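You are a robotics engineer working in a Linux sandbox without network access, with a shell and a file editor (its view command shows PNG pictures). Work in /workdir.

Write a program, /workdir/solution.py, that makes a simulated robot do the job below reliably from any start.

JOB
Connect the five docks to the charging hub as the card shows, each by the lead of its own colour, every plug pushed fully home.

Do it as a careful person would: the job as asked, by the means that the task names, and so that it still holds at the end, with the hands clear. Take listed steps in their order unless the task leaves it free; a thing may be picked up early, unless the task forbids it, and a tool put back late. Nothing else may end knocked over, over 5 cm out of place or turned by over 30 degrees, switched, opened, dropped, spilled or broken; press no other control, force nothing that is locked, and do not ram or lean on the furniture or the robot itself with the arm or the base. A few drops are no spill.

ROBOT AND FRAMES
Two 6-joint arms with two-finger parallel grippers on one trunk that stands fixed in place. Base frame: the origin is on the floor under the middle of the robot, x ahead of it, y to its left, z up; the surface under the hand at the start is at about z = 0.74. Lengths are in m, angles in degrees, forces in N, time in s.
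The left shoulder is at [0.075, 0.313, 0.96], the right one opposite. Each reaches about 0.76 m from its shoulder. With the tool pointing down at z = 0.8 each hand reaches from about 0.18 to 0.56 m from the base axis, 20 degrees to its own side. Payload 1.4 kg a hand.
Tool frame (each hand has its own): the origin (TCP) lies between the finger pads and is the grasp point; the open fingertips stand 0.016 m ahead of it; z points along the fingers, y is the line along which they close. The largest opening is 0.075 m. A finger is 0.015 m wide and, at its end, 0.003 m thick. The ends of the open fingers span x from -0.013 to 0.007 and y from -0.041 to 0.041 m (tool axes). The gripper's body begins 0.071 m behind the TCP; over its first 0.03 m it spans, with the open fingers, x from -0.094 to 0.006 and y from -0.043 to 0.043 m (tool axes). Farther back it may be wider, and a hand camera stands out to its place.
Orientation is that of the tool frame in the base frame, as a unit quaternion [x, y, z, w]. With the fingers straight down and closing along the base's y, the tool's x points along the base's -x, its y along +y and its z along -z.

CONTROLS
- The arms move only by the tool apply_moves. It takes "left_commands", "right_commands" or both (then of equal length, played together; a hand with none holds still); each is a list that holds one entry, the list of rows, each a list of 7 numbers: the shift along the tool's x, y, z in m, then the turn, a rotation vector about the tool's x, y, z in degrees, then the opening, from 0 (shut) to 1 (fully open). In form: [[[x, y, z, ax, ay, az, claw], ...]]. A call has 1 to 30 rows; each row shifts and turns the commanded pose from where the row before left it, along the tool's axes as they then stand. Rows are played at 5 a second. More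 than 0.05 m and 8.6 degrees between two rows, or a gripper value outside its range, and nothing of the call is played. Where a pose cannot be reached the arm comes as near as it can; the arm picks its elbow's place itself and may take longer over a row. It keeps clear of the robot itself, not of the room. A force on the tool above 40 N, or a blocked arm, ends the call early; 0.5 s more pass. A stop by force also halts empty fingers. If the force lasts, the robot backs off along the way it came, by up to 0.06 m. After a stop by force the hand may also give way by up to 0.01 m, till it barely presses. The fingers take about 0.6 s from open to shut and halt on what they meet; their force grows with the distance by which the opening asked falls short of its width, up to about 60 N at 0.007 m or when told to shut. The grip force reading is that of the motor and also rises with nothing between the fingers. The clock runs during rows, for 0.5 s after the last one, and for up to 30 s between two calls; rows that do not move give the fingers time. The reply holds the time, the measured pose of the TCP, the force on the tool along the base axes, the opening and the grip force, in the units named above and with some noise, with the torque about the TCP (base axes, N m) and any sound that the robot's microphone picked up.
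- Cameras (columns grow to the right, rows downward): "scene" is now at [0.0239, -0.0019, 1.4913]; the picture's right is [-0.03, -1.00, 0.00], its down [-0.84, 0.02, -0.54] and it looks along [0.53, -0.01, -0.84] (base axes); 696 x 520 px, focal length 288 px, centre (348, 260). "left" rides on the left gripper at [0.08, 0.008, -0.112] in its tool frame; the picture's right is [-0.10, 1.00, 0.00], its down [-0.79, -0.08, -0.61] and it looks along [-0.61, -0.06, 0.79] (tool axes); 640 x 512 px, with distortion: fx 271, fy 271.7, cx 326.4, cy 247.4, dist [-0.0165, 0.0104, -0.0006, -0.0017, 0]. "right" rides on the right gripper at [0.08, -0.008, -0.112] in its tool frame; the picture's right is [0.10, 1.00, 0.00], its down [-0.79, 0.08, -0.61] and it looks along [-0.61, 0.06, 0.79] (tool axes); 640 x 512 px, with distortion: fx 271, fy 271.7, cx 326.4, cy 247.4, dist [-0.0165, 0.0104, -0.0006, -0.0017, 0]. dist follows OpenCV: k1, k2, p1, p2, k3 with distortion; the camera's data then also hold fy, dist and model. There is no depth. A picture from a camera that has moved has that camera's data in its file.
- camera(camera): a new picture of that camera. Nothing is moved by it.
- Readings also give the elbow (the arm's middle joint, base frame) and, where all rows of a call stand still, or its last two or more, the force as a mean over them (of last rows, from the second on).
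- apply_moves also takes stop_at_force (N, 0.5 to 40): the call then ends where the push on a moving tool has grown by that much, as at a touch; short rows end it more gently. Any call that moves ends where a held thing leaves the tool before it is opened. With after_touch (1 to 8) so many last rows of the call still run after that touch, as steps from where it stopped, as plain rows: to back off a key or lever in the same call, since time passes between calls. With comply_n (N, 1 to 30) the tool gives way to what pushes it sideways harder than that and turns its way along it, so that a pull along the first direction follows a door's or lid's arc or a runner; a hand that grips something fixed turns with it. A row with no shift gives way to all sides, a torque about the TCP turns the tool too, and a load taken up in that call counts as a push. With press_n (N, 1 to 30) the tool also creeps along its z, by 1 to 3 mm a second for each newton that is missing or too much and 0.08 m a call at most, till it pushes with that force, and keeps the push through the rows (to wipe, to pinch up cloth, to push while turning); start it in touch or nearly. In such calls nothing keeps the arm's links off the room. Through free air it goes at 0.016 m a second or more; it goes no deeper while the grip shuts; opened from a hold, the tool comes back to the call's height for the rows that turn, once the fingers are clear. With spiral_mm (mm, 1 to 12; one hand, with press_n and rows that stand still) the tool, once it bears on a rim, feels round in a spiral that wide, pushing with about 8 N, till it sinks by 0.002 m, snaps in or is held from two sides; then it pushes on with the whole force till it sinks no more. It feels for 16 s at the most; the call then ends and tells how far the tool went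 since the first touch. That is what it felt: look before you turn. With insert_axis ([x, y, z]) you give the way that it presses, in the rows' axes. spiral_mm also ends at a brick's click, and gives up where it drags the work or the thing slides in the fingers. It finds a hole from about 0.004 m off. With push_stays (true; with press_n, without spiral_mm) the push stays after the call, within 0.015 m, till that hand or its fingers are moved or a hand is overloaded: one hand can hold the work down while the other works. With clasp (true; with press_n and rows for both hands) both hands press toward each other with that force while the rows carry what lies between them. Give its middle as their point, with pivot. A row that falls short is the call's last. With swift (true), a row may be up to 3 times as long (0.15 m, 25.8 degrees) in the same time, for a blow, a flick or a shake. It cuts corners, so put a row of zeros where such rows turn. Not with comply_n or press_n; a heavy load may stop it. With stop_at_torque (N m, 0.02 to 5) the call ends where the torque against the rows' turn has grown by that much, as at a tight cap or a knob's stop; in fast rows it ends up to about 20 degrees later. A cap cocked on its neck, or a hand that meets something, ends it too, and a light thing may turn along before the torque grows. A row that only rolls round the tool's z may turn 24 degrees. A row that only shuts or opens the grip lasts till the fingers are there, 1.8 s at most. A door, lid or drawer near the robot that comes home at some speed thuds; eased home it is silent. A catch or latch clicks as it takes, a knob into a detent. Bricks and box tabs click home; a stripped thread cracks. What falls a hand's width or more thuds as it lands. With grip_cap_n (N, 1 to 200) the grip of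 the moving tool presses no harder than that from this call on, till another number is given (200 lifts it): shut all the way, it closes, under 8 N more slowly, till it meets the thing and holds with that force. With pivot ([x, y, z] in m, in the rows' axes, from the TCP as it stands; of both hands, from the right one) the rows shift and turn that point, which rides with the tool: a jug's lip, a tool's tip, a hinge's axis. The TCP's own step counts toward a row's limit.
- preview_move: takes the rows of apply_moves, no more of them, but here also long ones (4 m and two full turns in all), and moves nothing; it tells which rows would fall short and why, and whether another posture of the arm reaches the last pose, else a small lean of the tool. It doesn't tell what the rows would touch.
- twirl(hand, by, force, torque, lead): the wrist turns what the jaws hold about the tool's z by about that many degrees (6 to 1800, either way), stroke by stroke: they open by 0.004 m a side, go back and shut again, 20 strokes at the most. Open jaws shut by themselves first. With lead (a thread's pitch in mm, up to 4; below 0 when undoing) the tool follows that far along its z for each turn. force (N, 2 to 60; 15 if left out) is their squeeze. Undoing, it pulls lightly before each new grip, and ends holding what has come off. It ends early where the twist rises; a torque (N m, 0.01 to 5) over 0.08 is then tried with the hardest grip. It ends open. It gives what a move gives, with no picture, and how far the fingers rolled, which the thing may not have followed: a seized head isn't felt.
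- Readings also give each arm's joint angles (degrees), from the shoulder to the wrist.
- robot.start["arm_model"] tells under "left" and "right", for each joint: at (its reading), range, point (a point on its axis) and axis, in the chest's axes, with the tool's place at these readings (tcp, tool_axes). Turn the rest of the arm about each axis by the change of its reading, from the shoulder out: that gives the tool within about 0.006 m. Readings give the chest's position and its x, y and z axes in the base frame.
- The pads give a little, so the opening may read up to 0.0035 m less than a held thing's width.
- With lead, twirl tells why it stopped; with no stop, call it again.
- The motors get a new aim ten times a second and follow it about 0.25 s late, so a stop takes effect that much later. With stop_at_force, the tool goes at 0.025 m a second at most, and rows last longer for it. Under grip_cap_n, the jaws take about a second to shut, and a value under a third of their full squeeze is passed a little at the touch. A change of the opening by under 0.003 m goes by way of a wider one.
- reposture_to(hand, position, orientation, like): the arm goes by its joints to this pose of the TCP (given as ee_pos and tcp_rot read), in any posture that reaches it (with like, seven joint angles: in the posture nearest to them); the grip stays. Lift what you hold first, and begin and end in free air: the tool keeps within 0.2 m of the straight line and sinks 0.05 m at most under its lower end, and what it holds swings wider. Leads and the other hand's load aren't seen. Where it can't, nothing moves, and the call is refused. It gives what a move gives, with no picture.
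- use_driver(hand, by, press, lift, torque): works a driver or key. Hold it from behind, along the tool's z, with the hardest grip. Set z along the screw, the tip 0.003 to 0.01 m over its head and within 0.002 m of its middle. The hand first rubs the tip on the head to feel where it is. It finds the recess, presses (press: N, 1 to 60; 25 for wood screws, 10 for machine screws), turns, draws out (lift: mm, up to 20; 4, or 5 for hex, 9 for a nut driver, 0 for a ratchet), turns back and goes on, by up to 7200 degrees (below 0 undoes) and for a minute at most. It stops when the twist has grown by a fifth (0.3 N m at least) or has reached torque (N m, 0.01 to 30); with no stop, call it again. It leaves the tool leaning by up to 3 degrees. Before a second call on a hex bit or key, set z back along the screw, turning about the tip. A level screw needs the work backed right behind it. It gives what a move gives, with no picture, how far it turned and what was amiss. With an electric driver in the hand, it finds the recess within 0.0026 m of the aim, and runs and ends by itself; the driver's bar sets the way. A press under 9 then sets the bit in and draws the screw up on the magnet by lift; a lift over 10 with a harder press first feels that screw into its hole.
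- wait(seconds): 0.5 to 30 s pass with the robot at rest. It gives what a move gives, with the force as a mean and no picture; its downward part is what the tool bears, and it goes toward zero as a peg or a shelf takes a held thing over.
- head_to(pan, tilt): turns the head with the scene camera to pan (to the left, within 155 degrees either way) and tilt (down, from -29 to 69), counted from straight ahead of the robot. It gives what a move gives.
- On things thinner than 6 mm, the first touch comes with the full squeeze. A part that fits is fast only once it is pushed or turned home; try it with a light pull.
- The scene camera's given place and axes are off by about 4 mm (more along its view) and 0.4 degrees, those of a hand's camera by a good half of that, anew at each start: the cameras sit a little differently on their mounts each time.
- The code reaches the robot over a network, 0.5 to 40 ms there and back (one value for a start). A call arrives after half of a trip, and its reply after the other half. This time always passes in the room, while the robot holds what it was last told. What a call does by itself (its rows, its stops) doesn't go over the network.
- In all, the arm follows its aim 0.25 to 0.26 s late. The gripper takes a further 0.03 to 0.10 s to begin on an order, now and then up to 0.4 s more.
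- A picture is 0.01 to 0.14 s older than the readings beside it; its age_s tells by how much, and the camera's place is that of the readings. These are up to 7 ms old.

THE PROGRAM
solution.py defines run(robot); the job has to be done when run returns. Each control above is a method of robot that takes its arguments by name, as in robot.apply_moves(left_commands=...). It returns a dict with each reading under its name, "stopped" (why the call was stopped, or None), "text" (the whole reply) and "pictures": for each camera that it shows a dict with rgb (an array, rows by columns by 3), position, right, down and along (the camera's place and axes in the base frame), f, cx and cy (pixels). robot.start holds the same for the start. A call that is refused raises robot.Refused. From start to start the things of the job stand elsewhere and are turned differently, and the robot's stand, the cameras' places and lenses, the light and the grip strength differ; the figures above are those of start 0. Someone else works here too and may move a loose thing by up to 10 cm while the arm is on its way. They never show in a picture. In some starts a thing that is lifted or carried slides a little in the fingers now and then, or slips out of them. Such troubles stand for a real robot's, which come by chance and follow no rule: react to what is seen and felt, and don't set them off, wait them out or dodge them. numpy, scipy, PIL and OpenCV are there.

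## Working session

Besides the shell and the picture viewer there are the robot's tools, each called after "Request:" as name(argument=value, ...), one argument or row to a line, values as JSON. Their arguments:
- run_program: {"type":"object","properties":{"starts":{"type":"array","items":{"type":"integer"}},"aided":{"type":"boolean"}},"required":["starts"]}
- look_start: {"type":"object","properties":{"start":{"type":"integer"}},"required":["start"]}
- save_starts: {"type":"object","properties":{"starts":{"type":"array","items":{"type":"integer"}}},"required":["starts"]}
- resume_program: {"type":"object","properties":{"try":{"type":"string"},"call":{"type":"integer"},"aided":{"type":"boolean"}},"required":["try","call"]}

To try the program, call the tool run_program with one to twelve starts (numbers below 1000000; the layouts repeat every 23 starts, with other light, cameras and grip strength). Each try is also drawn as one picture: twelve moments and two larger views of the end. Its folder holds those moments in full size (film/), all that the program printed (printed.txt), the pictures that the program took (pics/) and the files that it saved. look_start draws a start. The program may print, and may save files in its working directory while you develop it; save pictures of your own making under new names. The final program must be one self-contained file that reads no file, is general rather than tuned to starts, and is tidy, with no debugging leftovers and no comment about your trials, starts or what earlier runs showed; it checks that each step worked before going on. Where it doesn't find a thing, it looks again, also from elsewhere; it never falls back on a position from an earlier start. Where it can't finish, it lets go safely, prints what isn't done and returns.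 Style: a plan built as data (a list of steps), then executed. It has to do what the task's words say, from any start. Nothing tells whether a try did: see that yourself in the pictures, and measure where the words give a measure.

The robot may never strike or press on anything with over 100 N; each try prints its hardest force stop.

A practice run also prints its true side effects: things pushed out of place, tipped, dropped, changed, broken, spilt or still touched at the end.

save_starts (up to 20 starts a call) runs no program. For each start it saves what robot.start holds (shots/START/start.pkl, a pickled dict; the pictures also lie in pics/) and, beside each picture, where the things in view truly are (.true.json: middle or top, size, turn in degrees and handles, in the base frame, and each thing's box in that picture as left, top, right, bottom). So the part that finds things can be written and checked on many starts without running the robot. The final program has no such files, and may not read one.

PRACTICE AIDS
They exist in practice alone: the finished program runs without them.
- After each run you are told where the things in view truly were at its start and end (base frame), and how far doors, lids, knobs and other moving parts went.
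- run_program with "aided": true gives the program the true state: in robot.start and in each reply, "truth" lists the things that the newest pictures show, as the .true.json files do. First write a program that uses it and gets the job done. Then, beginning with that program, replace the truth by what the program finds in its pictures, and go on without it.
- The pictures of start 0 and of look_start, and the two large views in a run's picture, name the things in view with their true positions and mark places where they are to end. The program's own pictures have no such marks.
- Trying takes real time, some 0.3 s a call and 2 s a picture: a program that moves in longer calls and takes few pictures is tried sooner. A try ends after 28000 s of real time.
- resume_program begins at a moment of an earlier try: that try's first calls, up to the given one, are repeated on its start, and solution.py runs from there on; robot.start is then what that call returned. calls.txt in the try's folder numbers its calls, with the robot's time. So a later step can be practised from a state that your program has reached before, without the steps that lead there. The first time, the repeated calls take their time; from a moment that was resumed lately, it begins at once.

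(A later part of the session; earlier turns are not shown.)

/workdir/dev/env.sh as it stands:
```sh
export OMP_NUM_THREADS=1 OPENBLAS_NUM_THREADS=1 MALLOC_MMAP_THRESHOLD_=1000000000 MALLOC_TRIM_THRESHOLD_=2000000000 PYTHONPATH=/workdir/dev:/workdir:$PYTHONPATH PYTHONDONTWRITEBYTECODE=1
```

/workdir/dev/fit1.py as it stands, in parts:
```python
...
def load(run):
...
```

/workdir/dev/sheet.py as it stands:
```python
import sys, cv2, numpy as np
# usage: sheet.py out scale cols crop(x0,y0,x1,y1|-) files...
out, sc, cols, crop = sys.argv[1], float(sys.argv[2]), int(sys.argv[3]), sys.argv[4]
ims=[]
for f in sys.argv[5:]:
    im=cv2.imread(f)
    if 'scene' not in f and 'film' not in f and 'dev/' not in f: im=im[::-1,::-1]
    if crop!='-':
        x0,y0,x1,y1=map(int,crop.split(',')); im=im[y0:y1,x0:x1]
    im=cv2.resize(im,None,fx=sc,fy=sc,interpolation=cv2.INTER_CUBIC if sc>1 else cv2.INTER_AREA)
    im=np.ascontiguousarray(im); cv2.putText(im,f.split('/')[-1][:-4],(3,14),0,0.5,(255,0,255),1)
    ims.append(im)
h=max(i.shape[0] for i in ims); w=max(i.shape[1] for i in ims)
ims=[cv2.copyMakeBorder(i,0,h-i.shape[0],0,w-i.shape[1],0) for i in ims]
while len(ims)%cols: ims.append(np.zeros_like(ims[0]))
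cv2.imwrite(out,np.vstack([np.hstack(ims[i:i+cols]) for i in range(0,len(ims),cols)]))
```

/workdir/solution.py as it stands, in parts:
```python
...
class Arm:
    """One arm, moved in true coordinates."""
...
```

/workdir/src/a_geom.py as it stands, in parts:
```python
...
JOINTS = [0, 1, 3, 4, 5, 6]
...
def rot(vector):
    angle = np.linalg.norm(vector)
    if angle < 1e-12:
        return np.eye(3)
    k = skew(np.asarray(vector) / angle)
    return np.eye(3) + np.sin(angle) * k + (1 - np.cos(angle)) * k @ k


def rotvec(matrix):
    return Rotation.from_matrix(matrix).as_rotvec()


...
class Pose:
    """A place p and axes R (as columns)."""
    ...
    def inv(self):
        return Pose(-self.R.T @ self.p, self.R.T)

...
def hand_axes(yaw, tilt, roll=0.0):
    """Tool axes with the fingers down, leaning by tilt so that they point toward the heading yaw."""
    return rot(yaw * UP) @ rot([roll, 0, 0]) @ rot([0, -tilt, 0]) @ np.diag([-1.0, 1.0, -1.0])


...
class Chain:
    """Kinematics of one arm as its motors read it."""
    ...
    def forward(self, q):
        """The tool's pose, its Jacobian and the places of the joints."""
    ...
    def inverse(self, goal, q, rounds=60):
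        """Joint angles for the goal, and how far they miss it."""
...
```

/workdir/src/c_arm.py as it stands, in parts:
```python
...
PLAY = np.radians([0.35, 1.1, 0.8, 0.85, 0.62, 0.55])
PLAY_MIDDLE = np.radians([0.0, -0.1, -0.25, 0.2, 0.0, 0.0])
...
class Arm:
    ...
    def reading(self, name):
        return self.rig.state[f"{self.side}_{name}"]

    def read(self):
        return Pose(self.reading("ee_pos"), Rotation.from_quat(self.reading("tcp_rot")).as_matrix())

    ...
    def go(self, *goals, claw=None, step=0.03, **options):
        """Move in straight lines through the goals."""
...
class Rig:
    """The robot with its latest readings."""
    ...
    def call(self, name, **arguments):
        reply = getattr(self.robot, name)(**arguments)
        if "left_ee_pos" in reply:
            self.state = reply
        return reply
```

View /workdir/dev/v.png

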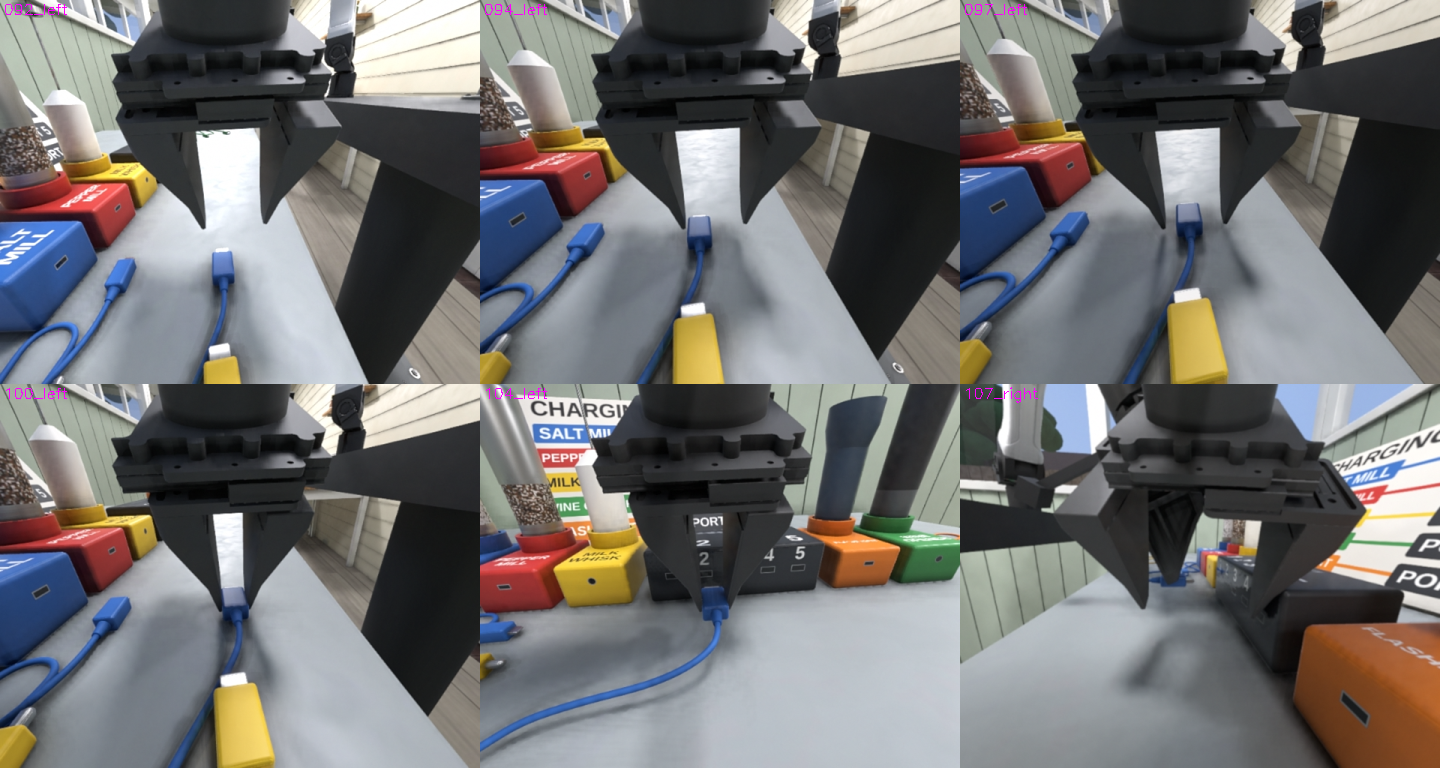

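```bash
cd /workdir; . dev/env.sh; P=runs/006_start10/pics; python dev/sheet.py dev/v.png 3 3 230,200,390,360 $P/092_left.png $P/094_left.png $P/097_left.png $P/100_left.png $P/104_left.png $P/107_right.png
```

```text
(no output)
```

View /workdir/dev/v.png

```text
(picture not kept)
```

```bash
cd /workdir; . dev/env.sh; cat > dev/lib.py <<'EOF'
import pickle, numpy as np, json, cv2
np.set_printoptions(linewidth=220, suppress=True, precision=4)
def load_calls(run):
    f=open(run+'/calls.pkl','rb'); start=pickle.load(f); out=[]
    while True:
        try: out.append(pickle.load(f))
        except EOFError: break
    return start,out
def load_pic(path):
    d=json.load(open(path[:-4]+'.json')); d['rgb']=cv2.imread(path)[...,::-1].copy(); return d
EOF
cat > dev/u1.py <<'EOF'
from lib import *
exec(open('src/a_geom.py').read())
start,calls=load_calls('runs/006_start10')
side='right'
chain=Chain(start['arm_model'][side],Pose(start['chest position'],np.array(start['chest axes']).T))
def rd(s): return Pose(s[side+'_ee_pos'],Rotation.from_quat(s[side+'_tcp_rot']).as_matrix())
aim=rd(start); qp=None
for i,(n,kw,r) in enumerate(calls[:55]):
    if n!='apply_moves' or side+'_commands' not in kw: continue
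    rows=kw[side+'_commands'][0]
    for row in rows: aim=aim*Pose(row[:3],rot(np.radians(row[3:6])))
    q=chain.inverse(rd(r),np.radians(r[side+'_joint angles'])[JOINTS],5)[0]
    qa=chain.inverse(aim,q)[0]
    if qp is not None and i>9: print(i+1,len(rows),'dAim',np.degrees(qa-qap).round(2),'dq',np.degrees(q-qp).round(2),'lag',np.degrees(qa-q).round(2))
    qp,qap=q,qa
EOF
python dev/u1.py
```

```text
12 13 dAim [ 49.23   7.4    9.23 -50.2   33.29 129.06] dq [ 49.38   7.29   8.74 -47.55  32.28 127.08] lag [-0.35  1.55 -1.21 -1.01  0.06  0.15]
13 2 dAim [ 0.37 -0.   -0.    0.    1.24  1.1 ] dq [ 0.1   0.16 -0.42  0.    0.67  0.63] lag [-0.08  1.38 -0.79 -1.01  0.64  0.62]
14 3 dAim [-0.37  0.38  1.86 -0.36 -0.4   0.07] dq [-0.12  0.48  0.5  -0.59  0.09  0.13] lag [-0.33  1.29  0.57 -0.77  0.15  0.56]
15 4 dAim [ 0.51 -2.3  -1.84  1.93 -0.82 -1.15] dq [ 0.22 -0.15 -0.47  0.38  0.02 -0.03] lag [-0.04 -0.86 -0.81  0.78 -0.69 -0.55]
16 4 dAim [-0.9   2.1   1.82 -1.84 -0.09  0.32] dq [-0.61  0.19  0.5  -0.44 -0.41 -0.14] lag [-0.33  1.05  0.51 -0.62 -0.37 -0.09]
17 4 dAim [ 1.11 -2.34 -1.88  1.99  1.56  1.22] dq [ 0.57 -0.17 -0.72  0.67  0.82  0.84] lag [ 0.21 -1.11 -0.64  0.7   0.37  0.3 ]
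18 4 dAim [ 0.12  2.36  1.81 -1.92 -1.63 -1.55] dq [-0.    0.22  0.18 -0.29 -0.69 -0.54] lag [ 0.33  1.03  0.99 -0.93 -0.57 -0.71]
19 3 dAim [ 0.13 -2.26 -0.36  1.77  1.54  1.19] dq [ 0.03 -0.11 -0.1   0.26  0.14  0.12] lag [ 0.43 -1.13  0.74  0.58  0.82  0.37]
20 3 dAim [ 0.1   1.96  0.39 -1.89  0.16 -0.8 ] dq [ 0.3   0.1   0.64 -0.7   0.43 -0.03] lag [ 0.23  0.74  0.48 -0.61  0.55 -0.4 ]
21 3 dAim [-0.9  -1.85 -2.11  2.21 -1.51  0.32] dq [-0.45 -0.11 -1.03  0.84 -0.49 -0.  ] lag [-0.22 -1.01 -0.59  0.76 -0.46 -0.08]
22 4 dAim [ 0.95  2.02  2.12 -2.03  1.46  0.04] dq [ 0.37  0.11  1.02 -0.39  0.29  0.  ] lag [ 0.37  0.9   0.51 -0.87  0.7  -0.04]
23 4 dAim [-0.82 -2.43 -2.18  2.16 -1.31 -0.01] dq [-0.32 -0.23 -1.06  0.49 -0.15 -0.11] lag [-0.13 -1.31 -0.6   0.8  -0.45  0.06]
24 2 dAim [ 0.9  -0.14  2.08 -1.33  1.32  0.42] dq [0.53 0.03 0.6  0.09 0.28 0.28] lag [ 0.24 -1.47  0.88 -0.62  0.59  0.2 ]
25 3 dAim [-1.03 -0.16 -1.72 -0.4  -1.44 -1.26] dq [-0.46 -0.02 -0.24 -0.22 -0.3  -0.54] lag [-0.33 -1.61 -0.61 -0.8  -0.55 -0.51]
26 3 dAim [ 0.83 -0.14  1.72  1.8   1.35  1.48] dq [ 0.34 -0.2   0.05  0.29  0.43  0.6 ] lag [ 0.17 -1.55  1.06  0.71  0.37  0.37]
27 3 dAim [-0.9   2.26  0.07 -1.89 -1.56 -1.32] dq [-0.31  0.08  0.6  -0.74 -0.48 -0.2 ] lag [-0.43  0.63  0.52 -0.45 -0.71 -0.75]
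28 2 dAim [ 0.07  0.09 -1.98  1.97  1.34 -0.15] dq [-0.23  0.03 -0.74  0.79  0.19 -0.39] lag [-0.13  0.68 -0.71  0.74  0.44 -0.52]
29 3 dAim [ 0.89 -0.38  1.96 -2.22 -1.32  1.33] dq [ 0.36 -0.02  0.26 -0.45 -0.55  0.11] lag [ 0.4   0.33  1.   -1.03 -0.33  0.7 ]
30 2 dAim [-0.87  0.41  0.11 -0.07  1.7   0.12] dq [-0.36  0.01  0.57 -0.65  0.79  0.4 ] lag [-0.11  0.74  0.53 -0.46  0.58  0.42]
31 3 dAim [ 0.89 -0.04 -2.07  2.28 -1.57 -1.38] dq [ 0.38  0.05 -0.41  0.85 -0.4  -0.67] lag [ 0.41  0.65 -1.12  0.97 -0.59 -0.29]
32 3 dAim [-0.89 -1.    0.04 -1.97  1.31  1.49] dq [-0.36 -0.07 -0.39 -0.01  0.16  0.74] lag [-0.12 -0.28 -0.7  -1.    0.56  0.46]
33 3 dAim [-0.12  1.81 -0.97  1.96 -1.44 -1.72] dq [-0.    0.39 -0.59 -0.06 -0.4  -0.52] lag [-0.23  1.14 -1.08  1.02 -0.48 -0.74]
34 2 dAim [-0.11  0.4  -0.38  0.32  1.44 -0.11] dq [-0.14  0.59 -0.71  0.7   0.17 -0.25] lag [-0.2   0.94 -0.74  0.64  0.79 -0.59]
35 3 dAim [ 0.54 -2.39  1.93 -2.08 -0.27  1.25] dq [ 0.26 -0.19  0.46 -0.52  0.07  0.11] lag [ 0.08 -1.27  0.74 -0.92  0.45  0.54]
36 2 dAim [-0.94  0.92 -1.72  1.84 -0.74 -0.16] dq [-0.6   0.05 -0.02 -0.03 -0.05 -0.12] lag [-0.26 -0.39 -0.97  0.95 -0.23  0.51]
37 2 dAim [ 1.07 -0.86 -0.1   0.17  0.6   0.19] dq [ 0.37 -0.09 -0.29  0.33 -0.1   0.16] lag [ 0.44 -1.17 -0.78  0.78  0.47  0.54]
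39 4 dAim [-0.46  1.23 -2.13  0.85 -0.21 -0.41] dq [-0.06  0.07 -2.19  1.15  0.11 -0.04] lag [ 0.04 -0.02 -0.72  0.49  0.15  0.17]
40 4 dAim [-0.44  1.24 -2.18  0.88 -0.2  -0.4 ] dq [-0.25  0.4  -1.85  2.55 -0.13 -0.03] lag [-0.15  0.83 -1.04 -1.18  0.08 -0.2 ]
41 4 dAim [-0.43  1.26 -2.23  0.92 -0.19 -0.38] dq [-0.1   0.8  -1.91  2.59 -0.13 -0.08] lag [-0.48  1.29 -1.36 -2.85  0.01 -0.5 ]
42 4 dAim [-0.41  1.28 -2.28  0.96 -0.19 -0.37] dq [-0.21  0.84 -2.    2.75 -0.5  -0.35] lag [-0.68  1.73 -1.64 -4.65  0.33 -0.52]
44 4 dAim [-0.4   1.3  -2.34  0.99 -0.18 -0.36] dq [-0.25  0.92 -2.08  2.71 -0.58 -0.27] lag [-0.83  2.11 -1.9  -6.37  0.73 -0.61]
45 4 dAim [-0.38  1.33 -2.4   1.03 -0.17 -0.34] dq [-0.26  1.01 -2.23  2.75 -0.59 -0.42] lag [-0.96  2.43 -2.07 -8.08  1.14 -0.53]
46 4 dAim [-0.37  1.35 -2.46  1.07 -0.17 -0.33] dq [-0.1   1.25 -2.64  3.29 -0.27 -0.19] lag [ -1.23   2.52  -1.89 -10.3    1.24  -0.67]
47 4 dAim [-0.36  1.38 -2.53  1.12 -0.16 -0.32] dq [-0.26  1.02 -2.08  2.57 -0.63 -0.21] lag [ -1.32   2.89  -2.34 -11.76   1.7   -0.78]
49 4 dAim [  3.25 -10.37  18.55  -7.82   1.47   2.92] dq [  1.35  -5.87  15.2  -17.89   2.33   1.5 ] lag [ 0.58 -1.61  1.01 -1.69  0.85  0.64]
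50 2 dAim [-1.17  0.08  1.71 -1.94  0.52 -1.37] dq [-0.53 -0.18  1.5  -2.15  0.38 -0.32] lag [-0.06 -1.34  1.22 -1.48  0.99 -0.41]
51 2 dAim [ 0.7 -0.   0.  -0.   0.   1.1] dq [ 0.31  0.01  0.12 -0.3   0.29  0.11] lag [ 0.34 -1.35  1.09 -1.18  0.7   0.58]
52 2 dAim [-0.8  -0.08  0.27 -0.27 -1.33 -0.21] dq [-0.4  -0.07  0.62 -0.47 -0.52 -0.04] lag [-0.07 -1.36  0.74 -0.98 -0.11  0.4 ]
53 2 dAim [ 1.    0.81 -1.95  1.91  1.67  0.24] dq [ 0.43  0.01 -0.43  0.18  0.76  0.24] lag [ 0.5  -0.56 -0.78  0.75  0.79  0.41]
54 2 dAim [-0.83 -0.25  1.68 -0.4  -1.57 -1.27] dq [-0.27  0.02  0.26  0.18 -0.14 -0.08] lag [-0.06 -0.83  0.64  0.17 -0.64 -0.77]
55 17 dAim [ -3.8   12.94 -23.73  10.41  -1.63  -3.45] dq [-0.38  0.38 -2.85  2.36 -0.37 -0.78] lag [ -3.48  11.74 -20.24   8.22  -1.9   -3.45]
```

```bash
cd /workdir; . dev/env.sh; cat > dev/exp2.py <<'EOF'

def run(robot):
    rig = Rig(robot); L, R = rig.arms['left'], rig.arms['right']
    rad = np.radians
    rig.station = S = Pose([0.48, -0.07, 0.74])
    L.go(Pose(S([-0.06, 0.3, 0.08]), hand_axes(0, rad(25))))
    R.go(Pose(S([-0.06, -0.03, 0.08]), hand_axes(0, rad(25))))
    base = {a: a.chain.inverse(a.aim, a.q)[0] for a in (L, R)}
    out = []
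    def play(offs, tag):
        kw = {}
        for a in (L, R):
            rows = []
            for o in offs:
                aim = a.chain.forward(base[a] + o)[0]; step = a.aim.inv() * aim; a.aim = aim
                rows.append([float(v) for v in (*step.p, *np.degrees(rotvec(step.R)), 1.0)])
            kw[a.side + '_commands'] = [rows]
        rig.call('apply_moves', **kw)
        out.append((tag, np.degrees(offs), rig.state['clock'], [np.degrees(a.q - base[a]) for a in (L, R)], [np.r_[a.reading('contact_force'), a.reading('wrist_torque')] for a in (L, R)]))
    sg = np.array([1, 1, -1, 1, 1, 1.0]); P = PLAY * sg
    play([-2 * P] * 2, 'init')
    for k in np.r_[np.arange(-0.2, 2.5, 0.1)]: play([k * P], 'up')
    for k in range(4): play([2.4 * P] * 5, 'hold')
    for k in np.arange(0.7, -1.5, -0.1): play([k * P], 'down')
    for n in (2, 5, 12):
        for s in (1, -1, 1, -1):
            play([-s * 2 * P, -s * 4 * P, -s * 4 * P], 'from')
            play([s * P * (-4 + 4 * (i + 1) / n) for i in range(n)], 'ramp%d' % n)
            play([0 * P] * 3, 'after')
    for per in (1, 2):
        for s in (1, -1, 1, -1):
            play([-s * 2 * P, -s * 3 * P, -s * 3 * P], 'from')
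            amps = np.linspace(1.6, 0.5, 12)
            play([P * a * (-1) ** i for i, a in enumerate(amps) for _ in range(per)] + [0 * P], 'dither%d' % per)
    for A in (0.8, 1.0, 1.2, 1.4, 1.7, 2.0):
        for s in (1, 1, -1, -1):
            # pulse from the middle of the play
            rows = {}
            for a in (L, R): base[a] = a.q + PLAY_MIDDLE
            play([s * A * P, 0 * P], 'pulse%.1f' % A)
    _pickle.dump(out, open('out.pkl', 'wb'))
EOF
cat src/a_geom.py src/b_view.py src/c_arm.py dev/exp2.py dev/wrap.py > solution.py
```

```text
(no output)
```

Request:
run_program(
  starts=[10,33],
)

```text
start 10: the program ran to its end; ended at 169 s after 132 calls; force stops 0; side effects: none; picture: runs/007_start10/film.png
truly, at the start (base frame, m): blue charging lead middle [0.434, 0.321, 0.744]; blue hub plug middle [0.363, 0.21, 0.746], turned -174.0 degrees; blue dock plug middle [0.446, 0.22, 0.746], turned -174.0 degrees; red charging lead middle [0.699, 0.454, 0.742]; red hub plug middle [0.642, 0.357, 0.746], turned 172.0 degrees; red dock plug middle [0.726, 0.346, 0.746], turned 172.0 degrees; yellow charging lead middle [0.38, 0.403, 0.742]; yellow hub plug middle [0.357, 0.294, 0.746], turned -170.0 degrees; yellow dock plug middle [0.44, 0.308, 0.746], turned -170.0 degrees; green charging lead middle [0.483, -0.504, 0.742]; green hub plug middle [0.39, -0.441, 0.746], turned 34.0 degrees; green dock plug middle [0.46, -0.394, 0.746], turned 34.0 degrees; orange charging lead middle [0.601, -0.487, 0.742]; orange hub plug middle [0.522, -0.408, 0.746], turned 23.0 degrees; orange dock plug middle [0.599, -0.376, 0.746], turned 23.0 degrees; cordless wine opener middle [0.559, -0.292, 0.875], turned -90.0 degrees
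truly, at the end (base frame, m): blue charging lead middle [0.434, 0.321, 0.744]; blue hub plug middle [0.363, 0.21, 0.746], turned -174.0 degrees; blue dock plug middle [0.446, 0.22, 0.746], turned -174.0 degrees; red charging lead middle [0.699, 0.454, 0.742]; red hub plug middle [0.642, 0.357, 0.746], turned 172.0 degrees; red dock plug middle [0.726, 0.346, 0.746], turned 172.0 degrees; yellow charging lead middle [0.38, 0.403, 0.742]; yellow hub plug middle [0.357, 0.294, 0.746], turned -170.0 degrees; yellow dock plug middle [0.44, 0.308, 0.746], turned -170.0 degrees; green dock plug middle [0.46, -0.394, 0.746], turned 34.0 degrees; orange charging lead middle [0.601, -0.487, 0.742]; orange hub plug middle [0.522, -0.408, 0.746], turned 23.0 degrees; orange dock plug middle [0.599, -0.376, 0.746], turned 23.0 degrees; cordless salt mill middle [0.559, 0.232, 0.862], turned -90.0 degrees; cordless pepper mill middle [0.559, 0.152, 0.862], turned -90.0 degrees; cordless flashlight middle [0.559, -0.212, 0.854], turned -90.0 degrees

start 33: the program ran to its end; ended at 169 s after 132 calls; force stops 0; side effects: none; picture: runs/007_start33/film.png
truly, at the start (base frame, m): blue charging lead middle [0.434, 0.321, 0.744]; blue hub plug middle [0.363, 0.21, 0.746], turned -174.0 degrees; blue dock plug middle [0.446, 0.22, 0.746], turned -174.0 degrees; red charging lead middle [0.699, 0.454, 0.742]; red hub plug middle [0.642, 0.357, 0.746], turned 172.0 degrees; red dock plug middle [0.726, 0.346, 0.746], turned 172.0 degrees; yellow charging lead middle [0.38, 0.403, 0.742]; yellow hub plug middle [0.357, 0.294, 0.746], turned -170.0 degrees; yellow dock plug middle [0.44, 0.308, 0.746], turned -170.0 degrees; green charging lead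 middle [0.483, -0.504, 0.742]; green hub plug middle [0.39, -0.441, 0.746], turned 34.0 degrees; green dock plug middle [0.46, -0.394, 0.746], turned 34.0 degrees; orange charging lead middle [0.601, -0.487, 0.742]; orange hub plug middle [0.522, -0.408, 0.746], turned 23.0 degrees; orange dock plug middle [0.599, -0.376, 0.746], turned 23.0 degrees; cordless wine opener middle [0.559, -0.292, 0.875], turned -90.0 degrees
truly, at the end (base frame, m): blue charging lead middle [0.434, 0.321, 0.744]; blue hub plug middle [0.363, 0.21, 0.746], turned -174.0 degrees; blue dock plug middle [0.446, 0.22, 0.746], turned -174.0 degrees; red charging lead middle [0.699, 0.454, 0.742]; red hub plug middle [0.642, 0.357, 0.746], turned 172.0 degrees; red dock plug middle [0.726, 0.346, 0.746], turned 172.0 degrees; yellow charging lead middle [0.38, 0.403, 0.742]; yellow hub plug middle [0.357, 0.294, 0.746], turned -170.0 degrees; yellow dock plug middle [0.44, 0.308, 0.746], turned -170.0 degrees; orange charging lead middle [0.601, -0.487, 0.742]; orange hub plug middle [0.522, -0.408, 0.746], turned 23.0 degrees; orange dock plug middle [0.599, -0.376, 0.746], turned 23.0 degrees; cordless salt mill middle [0.559, 0.232, 0.862], turned -90.0 degrees; cordless pepper mill middle [0.559, 0.152, 0.862], turned -90.0 degrees; cordless flashlight middle [0.559, -0.212, 0.854], turned -90.0 degrees; cordless milk whisk middle [0.559, 0.072, 0.872], turned -90.0 degrees
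```

```bash
cd /workdir; . dev/env.sh; cat > dev/u2.py <<'EOF'
from lib import *
import sys
out=pickle.load(open(sys.argv[1]+'/out.pkl','rb'))
sg=np.array([1,1,-1,1,1,1.])
np.set_printoptions(precision=2,formatter={'float':lambda x:'%5.2f'%x})
for tag,offs,clk,qs,F in out:
    if tag=='from': continue
    if tag.startswith('pulse'): print(tag.ljust(8),np.sign(offs[0][0]),(qs[0]+np.array([0,-.1,-.25,.2,0,0]))*sg,(qs[1]+np.array([0,-.1,-.25,.2,0,0]))*sg)
    else: print(tag.ljust(8),'lagL',(offs[-1]-qs[0])*sg,'lagR',(offs[-1]-qs[1])*sg, 'qR',qs[1]*sg if tag in('up','down','hold') else '')
EOF
python dev/u2.py runs/007_start10
```

```text
init     lagL [-0.14 -1.42 -1.07 -1.08 -0.43 -0.44] lagR [-0.36 -1.14 -0.72 -1.25 -0.53 -0.45] qR 
up       lagL [ 0.24  0.46  0.42  0.60  0.63  0.55] lagR [ 0.02  0.85  0.86  0.38  0.51  0.42] qR [-0.09 -1.07 -1.02 -0.55 -0.64 -0.53]
up       lagL [ 0.24  0.54  0.46  0.64  0.54  0.48] lagR [ 0.03  0.94  0.94  0.47  0.56  0.45] qR [-0.06 -1.05 -1.02 -0.56 -0.62 -0.50]
up       lagL [ 0.28  0.65  0.54  0.72  0.61  0.54] lagR [ 0.14  1.05  1.01  0.56  0.63  0.46] qR [-0.14 -1.05 -1.01 -0.56 -0.63 -0.46]
up       lagL [ 0.31  0.71  0.59  0.73  0.71  0.69] lagR [ 0.12  1.14  1.07  0.64  0.70  0.58] qR [-0.09 -1.03 -0.99 -0.55 -0.63 -0.53]
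up       lagL [ 0.42  0.87  0.69  0.66  0.81  0.69] lagR [ 0.18  1.26  1.16  0.63  0.82  0.63] qR [-0.11 -1.04 -1.00 -0.46 -0.70 -0.52]
up       lagL [ 0.46  0.96  0.75  0.74  0.87  0.75] lagR [ 0.21  1.35  1.22  0.66  0.78  0.70] qR [-0.10 -1.02 -0.98 -0.41 -0.60 -0.53]
up       lagL [ 0.50  1.05  0.80  0.81  0.94  0.81] lagR [ 0.20  1.08  0.69  0.57  0.95  0.81] qR [-0.06 -0.64 -0.37 -0.23 -0.70 -0.59]
up       lagL [ 0.53  1.07  0.80  0.80  1.02  0.85] lagR [ 0.15  1.19  0.70  0.44  0.76  0.70] qR [ 0.02 -0.64 -0.30 -0.02 -0.45 -0.43]
up       lagL [ 0.46  0.92  1.06  1.01  0.64  0.89] lagR [ 0.21  1.30  0.77  0.53  0.83  0.78] qR [ 0.00 -0.64 -0.29 -0.02 -0.46 -0.45]
up       lagL [ 0.39  0.91  0.78  0.83  0.55  0.87] lagR [ 0.24  1.41  0.85  0.62  0.89  0.83] qR [ 0.00 -0.64 -0.29 -0.02 -0.46 -0.45]
up       lagL [ 0.47  1.01  0.86  0.95  0.76  1.05] lagR [ 0.22  1.09  0.85  0.57  0.56  0.37] qR [ 0.06 -0.21 -0.21  0.11 -0.06  0.07]
up       lagL [ 0.37  0.91  0.80  0.55  0.51  0.42] lagR [ 0.26  1.19  0.91  0.64  0.62  0.44] qR [ 0.06 -0.20 -0.19  0.12 -0.07  0.06]
up       lagL [ 0.32  1.00  0.85  0.62  0.54  0.40] lagR [ 0.29  1.30  0.99  0.73  0.69  0.49] qR [ 0.06 -0.20 -0.19  0.12 -0.07  0.06]
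up       lagL [ 0.36  1.02  0.85  0.61  0.63  0.45] lagR [ 0.30  1.39  1.04  0.80  0.74  0.52] qR [ 0.08 -0.18 -0.16  0.14 -0.06  0.08]
up       lagL [ 0.39  1.18  1.04  0.86  0.67  0.51] lagR [ 0.31  1.13  0.88  0.66  0.69  0.41] qR [ 0.11  0.19  0.08  0.36  0.05  0.25]
up       lagL [ 0.41  0.85  0.74  0.52  0.70  0.53] lagR [ 0.34  1.24  0.96  0.74  0.76  0.46] qR [ 0.11  0.19  0.08  0.36  0.05  0.25]
up       lagL [ 0.42  0.96  0.85  0.62  0.74  0.45] lagR [ 0.26  1.28  1.12  0.95  0.78  0.41] qR [ 0.23  0.26  0.00  0.24  0.09  0.36]
up       lagL [ 0.46  1.09  0.92  0.69  0.82  0.62] lagR [ 0.24  1.21  0.82  0.50  0.73  0.38] qR [ 0.29  0.44  0.38  0.78  0.20  0.44]
up       lagL [ 0.48  1.18  0.97  0.77  0.88  0.66] lagR [ 0.23  1.33  0.93  0.54  0.68  0.41] qR [ 0.33  0.43  0.35  0.82  0.31  0.47]
up       lagL [ 0.38  0.86  0.51  0.20  0.65  0.61] lagR [ 0.26  1.43  0.96  0.58  0.72  0.35] qR [ 0.33  0.44  0.40  0.87  0.33  0.59]
up       lagL [ 0.30  0.97  0.59  0.24  0.56  0.58] lagR [ 0.21  1.30  0.89  0.41  0.67  0.29] qR [ 0.42  0.68  0.55  1.12  0.45  0.70]
up       lagL [ 0.30  1.10  0.85  0.59  0.56  0.51] lagR [ 0.23  1.39  0.96  0.47  0.72  0.22] qR [ 0.43  0.70  0.56  1.15  0.46  0.83]
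up       lagL [ 0.32  1.19  0.90  0.67  0.64  0.66] lagR [ 0.27  1.49  1.01  0.54  0.78  0.28] qR [ 0.43  0.71  0.59  1.16  0.46  0.82]
up       lagL [ 0.36  1.11  0.89  0.61  0.64  0.72] lagR [ 0.26  1.41  0.99  0.55  0.79  0.28] qR [ 0.47  0.90  0.69  1.23  0.52  0.88]
up       lagL [ 0.32  1.10  0.92  0.75  0.65  0.60] lagR [ 0.29  1.45  0.94  0.47  0.90  0.30] qR [ 0.48  0.97  0.82  1.40  0.46  0.91]
up       lagL [ 0.40  1.05  0.46  0.24  0.75  0.55] lagR [ 0.22  1.56  1.07  0.68  0.87  0.28] qR [ 0.59  0.97  0.77  1.27  0.56  0.99]
up       lagL [ 0.36  1.00  0.50  0.16  0.73  0.54] lagR [ 0.27  1.58  1.09  0.70  0.99  0.33] qR [ 0.57  1.06  0.83  1.34  0.49  0.99]
hold     lagL [ 0.35  0.98  0.47  0.15  0.72  0.53] lagR [ 0.19  1.50  1.11  0.71  0.85  0.15] qR [ 0.65  1.14  0.81  1.33  0.64  1.17]
hold     lagL [ 0.34  0.96  0.40  0.11  0.72  0.52] lagR [ 0.19  1.47  1.07  0.69  0.85  0.14] qR [ 0.65  1.17  0.85  1.35  0.64  1.18]
hold     lagL [ 0.38  0.97  0.39  0.12  0.84  0.54] lagR [ 0.18  1.46  1.05  0.68  0.84  0.13] qR [ 0.66  1.18  0.87  1.36  0.64  1.19]
hold     lagL [ 0.39  0.94  0.38  0.13  0.85  0.54] lagR [ 0.16  1.44  0.98  0.64  0.84  0.11] qR [ 0.68  1.20  0.94  1.40  0.65  1.21]
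down     lagL [-0.08 -0.83 -0.91 -1.23 -0.20 -0.37] lagR [-0.19 -0.37 -0.47 -0.88 -0.30 -0.67] qR [ 0.44  1.14  1.03  1.47  0.74  1.05]
down     lagL [-0.06 -0.94 -1.00 -1.31 -0.24 -0.38] lagR [-0.18 -0.41 -0.43 -0.83 -0.23 -0.57] qR [ 0.39  1.07  0.91  1.34  0.60  0.90]
down     lagL [-0.08 -1.05 -1.08 -1.40 -0.30 -0.42] lagR [-0.22 -0.52 -0.51 -0.91 -0.29 -0.63] qR [ 0.39  1.07  0.91  1.34  0.60  0.90]
down     lagL [-0.12 -1.07 -0.84 -0.88 -0.35 -0.59] lagR [-0.22 -0.62 -0.58 -0.99 -0.35 -0.65] qR [ 0.36  1.06  0.90  1.33  0.59  0.87]
down     lagL [-0.16 -1.16 -0.83 -0.79 -0.44 -0.63] lagR [-0.23 -0.68 -0.61 -0.81 -0.45 -0.77] qR [ 0.34  1.01  0.85  1.06  0.63  0.93]
down     lagL [-0.15 -1.28 -0.92 -0.87 -0.48 -0.64] lagR [-0.22 -0.80 -0.65 -0.83 -0.49 -0.78] qR [ 0.29  1.02  0.81  1.00  0.62  0.89]
down     lagL [-0.17 -1.37 -0.97 -0.94 -0.54 -0.68] lagR [-0.27 -0.90 -0.69 -0.89 -0.56 -0.84] qR [ 0.30  1.01  0.77  0.98  0.62  0.89]
down     lagL [-0.20 -1.48 -1.05 -1.03 -0.60 -0.74] lagR [-0.29 -1.00 -0.76 -0.97 -0.62 -0.88] qR [ 0.29  1.00  0.76  0.97  0.62  0.88]
down     lagL [-0.18 -1.31 -1.17 -1.15 -0.58 -0.74] lagR [-0.31 -1.10 -0.82 -1.04 -0.67 -0.92] qR [ 0.28  0.99  0.74  0.96  0.61  0.87]
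down     lagL [-0.22 -1.37 -1.20 -1.25 -0.65 -0.80] lagR [-0.30 -1.25 -0.78 -0.93 -0.46 -0.39] qR [ 0.23  1.03  0.62  0.76  0.34  0.28]
down     lagL [-0.24 -1.49 -1.27 -1.31 -0.70 -0.84] lagR [-0.40 -1.30 -0.63 -0.81 -0.68 -0.36] qR [ 0.29  0.97  0.39  0.55  0.49  0.19]
down     lagL [-0.33 -1.26 -0.93 -1.19 -0.71 -0.48] lagR [-0.39 -1.35 -0.64 -0.81 -0.63 -0.38] qR [ 0.25  0.91  0.32  0.47  0.38  0.16]
down     lagL [-0.35 -1.37 -1.01 -1.27 -0.77 -0.52] lagR [-0.41 -1.45 -0.71 -0.89 -0.68 -0.43] qR [ 0.24  0.90  0.31  0.47  0.37  0.15]
down     lagL [-0.21 -1.45 -1.03 -1.11 -0.34 -0.50] lagR [-0.39 -1.55 -0.88 -1.06 -0.73 -0.43] qR [ 0.18  0.89  0.40  0.55  0.35  0.10]
down     lagL [-0.21 -1.55 -1.09 -1.16 -0.28 -0.54] lagR [-0.39 -1.28 -0.44 -0.47 -0.53 -0.31] qR [ 0.14  0.51 -0.12 -0.13  0.09 -0.07]
down     lagL [-0.24 -1.64 -1.14 -1.23 -0.34 -0.59] lagR [-0.44 -1.35 -0.57 -0.56 -0.67 -0.47] qR [ 0.16  0.47 -0.07 -0.12  0.18  0.03]
down     lagL [-0.26 -1.37 -1.09 -1.34 -0.42 -0.50] lagR [-0.40 -1.39 -0.56 -0.61 -0.71 -0.46] qR [ 0.08  0.40 -0.16 -0.16  0.15 -0.04]
down     lagL [-0.33 -1.46 -0.88 -1.02 -0.52 -0.58] lagR [-0.36 -1.36 -0.56 -0.55 -0.71 -0.42] qR [ 0.01  0.26 -0.24 -0.30  0.09 -0.13]
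down     lagL [-0.37 -1.63 -1.07 -1.16 -0.59 -0.63] lagR [-0.37 -1.45 -0.66 -0.68 -0.76 -0.46] qR [-0.01  0.24 -0.22 -0.26  0.08 -0.15]
down     lagL [-0.36 -1.45 -1.10 -1.23 -0.56 -0.65] lagR [-0.45 -1.46 -0.72 -0.73 -0.87 -0.42] qR [ 0.03  0.14 -0.24 -0.29  0.13 -0.24]
down     lagL [-0.47 -1.51 -0.89 -1.00 -0.76 -0.62] lagR [-0.42 -1.36 -0.88 -0.94 -0.87 -0.40] qR [-0.03 -0.07 -0.16 -0.16  0.06 -0.31]
down     lagL [-0.43 -1.38 -0.89 -0.85 -0.75 -0.60] lagR [-0.36 -0.96 -0.37 -0.76 -0.60 -0.40] qR [-0.13 -0.58 -0.75 -0.43 -0.27 -0.37]
ramp2    lagL [ 0.39  1.15  1.44  1.06  0.83  0.82] lagR [ 0.31  1.23  0.77  0.41  0.85  0.74] qR 
after    lagL [ 0.34  1.04  1.37  1.06  0.65  0.58] lagR [ 0.24  1.24  0.78  0.30  0.63  0.70] qR 
ramp2    lagL [-0.23 -1.53 -1.24 -1.44 -0.76 -0.63] lagR [-0.35 -1.39 -0.91 -1.42 -0.85 -0.75] qR 
after    lagL [-0.18 -1.43 -1.09 -1.09 -0.50 -0.26] lagR [-0.24 -1.20 -0.88 -1.07 -0.41 -0.54] qR 
ramp2    lagL [ 0.60  1.16  1.44  1.31  0.97  0.90] lagR [ 0.39  1.41  1.14  0.99  1.07  0.81] qR 
after    lagL [ 0.56  0.89  0.84  0.67  0.61  0.69] lagR [ 0.23  1.30  1.12  0.82  0.61  0.72] qR 
ramp2    lagL [-0.42 -1.43 -1.48 -1.79 -0.84 -0.80] lagR [-0.28 -1.15 -0.64 -1.21 -0.76 -0.56] qR 
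after    lagL [-0.23 -1.20 -0.91 -1.02 -0.39 -0.68] lagR [-0.19 -1.01 -0.60 -0.57 -0.48 -0.43] qR 
ramp5    lagL [ 0.68  1.06  1.20  0.94  0.99  0.73] lagR [ 0.32  1.07  0.87  0.77  0.78  0.66] qR 
after    lagL [ 0.70  1.03  1.12  0.75  1.00  0.62] lagR [ 0.33  1.05  0.83  0.54  0.62  0.56] qR 
ramp5    lagL [-0.21 -1.17 -0.85 -1.13 -0.56 -0.52] lagR [-0.26 -1.41 -1.46 -1.61 -0.71 -0.53] qR 
after    lagL [-0.22 -1.16 -0.83 -0.99 -0.47 -0.54] lagR [-0.24 -1.23 -0.76 -0.99 -0.57 -0.29] qR 
ramp5    lagL [ 0.59  0.98  1.09  0.91  0.98  0.76] lagR [ 0.19  1.47  1.14  0.72  0.67  0.56] qR 
after    lagL [ 0.53  0.91  0.91  0.62  0.76  0.74] lagR [ 0.22  1.44  1.08  0.61  0.54  0.36] qR 
ramp5    lagL [-0.39 -1.34 -0.94 -1.10 -0.78 -0.89] lagR [-0.44 -1.23 -1.13 -1.41 -0.85 -0.79] qR 
after    lagL [-0.34 -1.22 -0.75 -0.88 -0.63 -0.63] lagR [-0.40 -1.18 -1.06 -1.25 -0.62 -0.66] qR 
ramp12   lagL [ 0.63  1.23  1.16  0.82  0.89  0.94] lagR [ 0.28  1.19  0.77  0.48  0.64  0.51] qR 
after    lagL [ 0.62  1.19  1.10  0.81  0.89  0.93] lagR [ 0.28  1.15  0.66  0.25  0.58  0.40] qR 
ramp12   lagL [-0.26 -1.43 -1.09 -1.24 -0.60 -0.80] lagR [-0.43 -1.25 -1.04 -1.23 -0.73 -0.67] qR 
after    lagL [-0.24 -1.29 -1.05 -1.20 -0.48 -0.68] lagR [-0.40 -1.19 -0.95 -1.20 -0.74 -0.77] qR 
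ramp12   lagL [ 0.59  1.28  1.27  0.98  0.80  0.69] lagR [ 0.30  1.24  0.95  0.93  0.74  0.55] qR 
after    lagL [ 0.54  1.19  1.21  0.90  0.80  0.64] lagR [ 0.22  1.12  0.86  0.79  0.68  0.58] qR 
ramp12   lagL [-0.16 -1.25 -1.06 -1.22 -0.41 -0.38] lagR [-0.46 -1.25 -1.18 -1.47 -0.69 -0.73] qR 
after    lagL [-0.11 -1.24 -1.03 -1.17 -0.25 -0.24] lagR [-0.47 -1.09 -0.99 -1.17 -0.72 -0.70] qR 
dither1  lagL [ 0.38  0.62  0.54  0.48  0.45  0.54] lagR [ 0.07  0.88  0.27 -0.08  0.22  0.34] qR 
dither1  lagL [ 0.02 -0.71 -0.41 -0.55 -0.07 -0.12] lagR [-0.23 -0.79 -0.62 -1.06 -0.43 -0.27] qR 
dither1  lagL [ 0.36  0.55  0.55  0.45  0.46  0.51] lagR [ 0.15  1.13  0.47  0.10  0.39  0.42] qR 
dither1  lagL [ 0.05 -0.77 -0.40 -0.50 -0.09 -0.21] lagR [-0.28 -0.72 -0.46 -1.00 -0.44 -0.32] qR 
dither2  lagL [ 0.21 -0.34  0.14  0.15  0.15  0.16] lagR [-0.01  0.29 -0.24 -0.43 -0.00  0.15] qR 
dither2  lagL [ 0.10 -0.43 -0.28 -0.19  0.11  0.06] lagR [-0.06  0.40 -0.06 -0.50 -0.04  0.21] qR 
dither2  lagL [ 0.31 -0.22  0.21  0.01  0.22  0.24] lagR [ 0.04  0.22  0.01 -0.36  0.00  0.04] qR 
dither2  lagL [ 0.26 -0.15  0.01 -0.17  0.15  0.10] lagR [ 0.11  0.17 -0.19 -0.54 -0.07  0.13] qR 
pulse0.8 1.0 [-0.10  0.07 -0.01 -0.06  0.12  0.11] [ 0.01 -0.00  0.05  0.39  0.08  0.03]
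pulse0.8 1.0 [ 0.02 -0.01  0.01  0.03  0.01  0.02] [-0.03 -0.05 -0.05  0.18 -0.14 -0.10]
pulse0.8 -1.0 [-0.07  0.00  0.00 -0.01 -0.03 -0.06] [-0.08 -0.00  0.02  0.02 -0.01  0.04]
pulse0.8 -1.0 [-0.04 -0.00  0.02  0.03  0.01  0.08] [-0.01  0.03  0.09  0.12  0.11  0.09]
pulse1.0 1.0 [ 0.01  0.02  0.03  0.01  0.01  0.01] [ 0.05 -0.05 -0.17  0.03  0.04 -0.05]
pulse1.0 1.0 [-0.02  0.01  0.02  0.00 -0.01 -0.02] [ 0.03  0.02  0.07  0.24  0.04  0.04]
pulse1.0 -1.0 [-0.06 -0.03  0.07  0.09 -0.02 -0.05] [-0.04 -0.00  0.02  0.02 -0.01 -0.04]
pulse1.0 -1.0 [-0.00  0.00  0.03  0.03 -0.00 -0.00] [-0.00 -0.01  0.01  0.02 -0.00 -0.00]
pulse1.2 1.0 [ 0.02  0.00 -0.03 -0.03  0.01  0.02] [ 0.07 -0.02 -0.02  0.16  0.05 -0.04]
pulse1.2 1.0 [-0.03 -0.01  0.05  0.17 -0.04 -0.02] [-0.06 -0.00  0.14  0.59 -0.17 -0.09]
pulse1.2 -1.0 [-0.02 -0.00  0.03  0.03 -0.01 -0.02] [ 0.03 -0.03  0.06  0.08 -0.01 -0.09]
pulse1.2 -1.0 [-0.02 -0.09 -0.13 -0.16  0.01 -0.03] [-0.07 -0.09 -0.16  0.07  0.02 -0.05]
pulse1.4 1.0 [ 0.04  0.12  0.23  0.37  0.08  0.04] [ 0.05  0.13  0.22  0.78  0.01  0.02]
pulse1.4 1.0 [ 0.02  0.00  0.07  0.18 -0.02  0.02] [-0.04  0.01  0.23  0.63  0.02  0.00]
pulse1.4 -1.0 [-0.00 -0.01  0.04  0.05 -0.00 -0.00] [ 0.01 -0.09 -0.04 -0.06  0.04 -0.12]
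pulse1.4 -1.0 [ 0.01 -0.05 -0.10 -0.16  0.02 -0.00] [-0.01 -0.13 -0.09 -0.07  0.05 -0.03]
pulse1.7 1.0 [-0.06  0.18  0.16  0.17 -0.18 -0.01] [ 0.10  0.00  0.25  0.77 -0.04 -0.06]
pulse1.7 1.0 [ 0.09  0.21  0.09  0.15  0.21  0.06] [ 0.10 -0.00  0.31  0.60  0.02  0.13]
pulse1.7 -1.0 [-0.04  0.01  0.05  0.03 -0.02 -0.04] [ 0.02 -0.01  0.03  0.03 -0.01 -0.10]
pulse1.7 -1.0 [-0.04 -0.10 -0.15 -0.19 -0.13 -0.14] [ 0.03 -0.01  0.11  0.12 -0.01 -0.08]
pulse2.0 1.0 [ 0.01  0.16  0.16  0.27  0.07  0.01] [-0.01 -0.07  0.34  0.79  0.20  0.12]
pulse2.0 1.0 [-0.06  0.07  0.08 -0.00 -0.03 -0.06] [ 0.01 -0.03  0.19  0.40  0.03  0.03]
pulse2.0 -1.0 [-0.15  0.00  0.03 -0.01 -0.17 -0.12] [-0.05 -0.37  0.10  0.27 -0.07 -0.18]
pulse2.0 -1.0 [-0.12 -0.03 -0.05 -0.05 -0.16 -0.09] [-0.08 -0.43 -0.07  0.02 -0.13 -0.22]
```

```bash
cd /workdir; . dev/env.sh; cat >> dev/lib.py <<'EOF'

import glob, os
class Replay:
    """Returns the recorded replies in order, whatever is asked."""
    class Refused(Exception): pass
    class End(BaseException): pass
    def __init__(s, run, upto=None):
        s.start, s.calls = load_calls(run); s.i = 0; s.upto = upto
        s.files = [f for f in sorted(glob.glob(run+'/pics/*.png'), key=lambda f:int(os.path.basename(f).split('_')[0])) if not os.path.basename(f).startswith('000_')]
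        s.k = 0; s.last_file = None
        if 'truth' in s.start: s.truth = {t['name']: t for t in s.start['truth']}
    def __getattr__(s, name):
        if name.startswith('_') or name == 'truth': raise AttributeError(name)
        def f(**kw):
            if s.i >= len(s.calls) or (s.upto and s.i >= s.upto): raise Replay.End()
            n, _, r = s.calls[s.i]; s.i += 1
            if n != name: print('replay differs at', s.i, n, name); raise Replay.End()
            r = dict(r); r['pictures'] = {k: dict(p) for k, p in r['pictures'].items()}
            for k, p in r['pictures'].items():
                s.last_file = s.files[s.k]; s.k += 1
                p['rgb'] = cv2.imread(s.last_file)[..., ::-1].copy()
            if r.get('truth'): s.truth = {t['name']: t for t in r['truth']}
            return r
        return f
EOF
cat > dev/u3.py <<'EOF'
from lib import *
src=open('runs/006_start10/solution.py').read().split('import pickle as _pickle')[0]
exec(src)
def LOG(*a): pass
_CALLS=[]
rb=Replay('runs/006_start10')
V=[]
_look=Arm.look
def look(self):
    v=_look(self); V.append(dict(file=rb.last_file,side=self.side,camera=(v.camera.p,v.camera.R),tool=(v.tool.p,v.tool.R),gap=self.gap,station=(self.rig.station.p,self.rig.station.R))); return v
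Arm.look=look
try: run(rb)
except Replay.End: pass
pickle.dump(V,open('dev/v006.pkl','wb'))
for v in V: print(v['file'],v['camera'][0],v['tool'][0])
EOF
python dev/u3.py
```

```text
runs/006_start10/pics/007_right.png [ 0.2702 -0.0905  0.85  ] [ 0.3825 -0.0911  0.7724]
runs/006_start10/pics/010_right.png [ 0.2895 -0.3346  0.9255] [ 0.3649 -0.2652  0.8354]
runs/006_start10/pics/012_right.png [ 0.3672 -0.5337  0.9099] [ 0.3842 -0.417   0.8412]
runs/006_start10/pics/045_right.png [ 0.3351 -0.1519  0.8392] [ 0.4529 -0.1469  0.7706]
runs/006_start10/pics/051_right.png [ 0.3494 -0.1476  0.8581] [ 0.4632 -0.1426  0.783 ]
runs/006_start10/pics/057_right.png [ 0.3579 -0.1487  0.8736] [ 0.4618 -0.1431  0.7853]
runs/006_start10/pics/084_left.png [ 0.2448 -0.0486  0.8536] [ 0.3589 -0.0574  0.7777]
runs/006_start10/pics/087_left.png [0.3041 0.2023 0.9258] [0.3821 0.1275 0.841 ]
runs/006_start10/pics/089_left.png [0.354  0.3998 0.9078] [0.3685 0.2808 0.8408]
runs/006_start10/pics/092_left.png [0.3523 0.3425 0.8756] [0.3552 0.2227 0.8086]
runs/006_start10/pics/094_left.png [0.3499 0.3428 0.8401] [0.3536 0.2233 0.7725]
runs/006_start10/pics/097_left.png [0.3553 0.3415 0.8269] [0.3605 0.2219 0.7596]
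runs/006_start10/pics/100_left.png [0.356  0.3412 0.8276] [0.3618 0.2217 0.7602]
runs/006_start10/pics/102_left.png [0.3571 0.3406 0.8798] [0.363  0.2208 0.813 ]
runs/006_start10/pics/104_left.png [ 0.2967 -0.0306  0.8531] [ 0.4167 -0.0397  0.7869]
runs/006_start10/pics/107_right.png [ 0.4199 -0.2616  0.8259] [ 0.437  -0.1321  0.7862]
```

```bash
cd /workdir; . dev/env.sh; P=runs/006_start10/pics; python dev/sheet.py dev/m0.png 6 1 260,370,400,512 $P/100_left.png;  python dev/sheet.py dev/m1.png 6 1 0,370,140,512 $P/094_left.png; python dev/sheet.py dev/m2.png 6 1 70,260,210,402 $P/100_left.png; python dev/sheet.py dev/m3.png 6 1 230,210,370,352 $P/107_right.png; python dev/sheet.py dev/v.png 0.85 2 - dev/m0.png dev/m1.png dev/m2.png dev/m3.png
```

```text
(no output)
```

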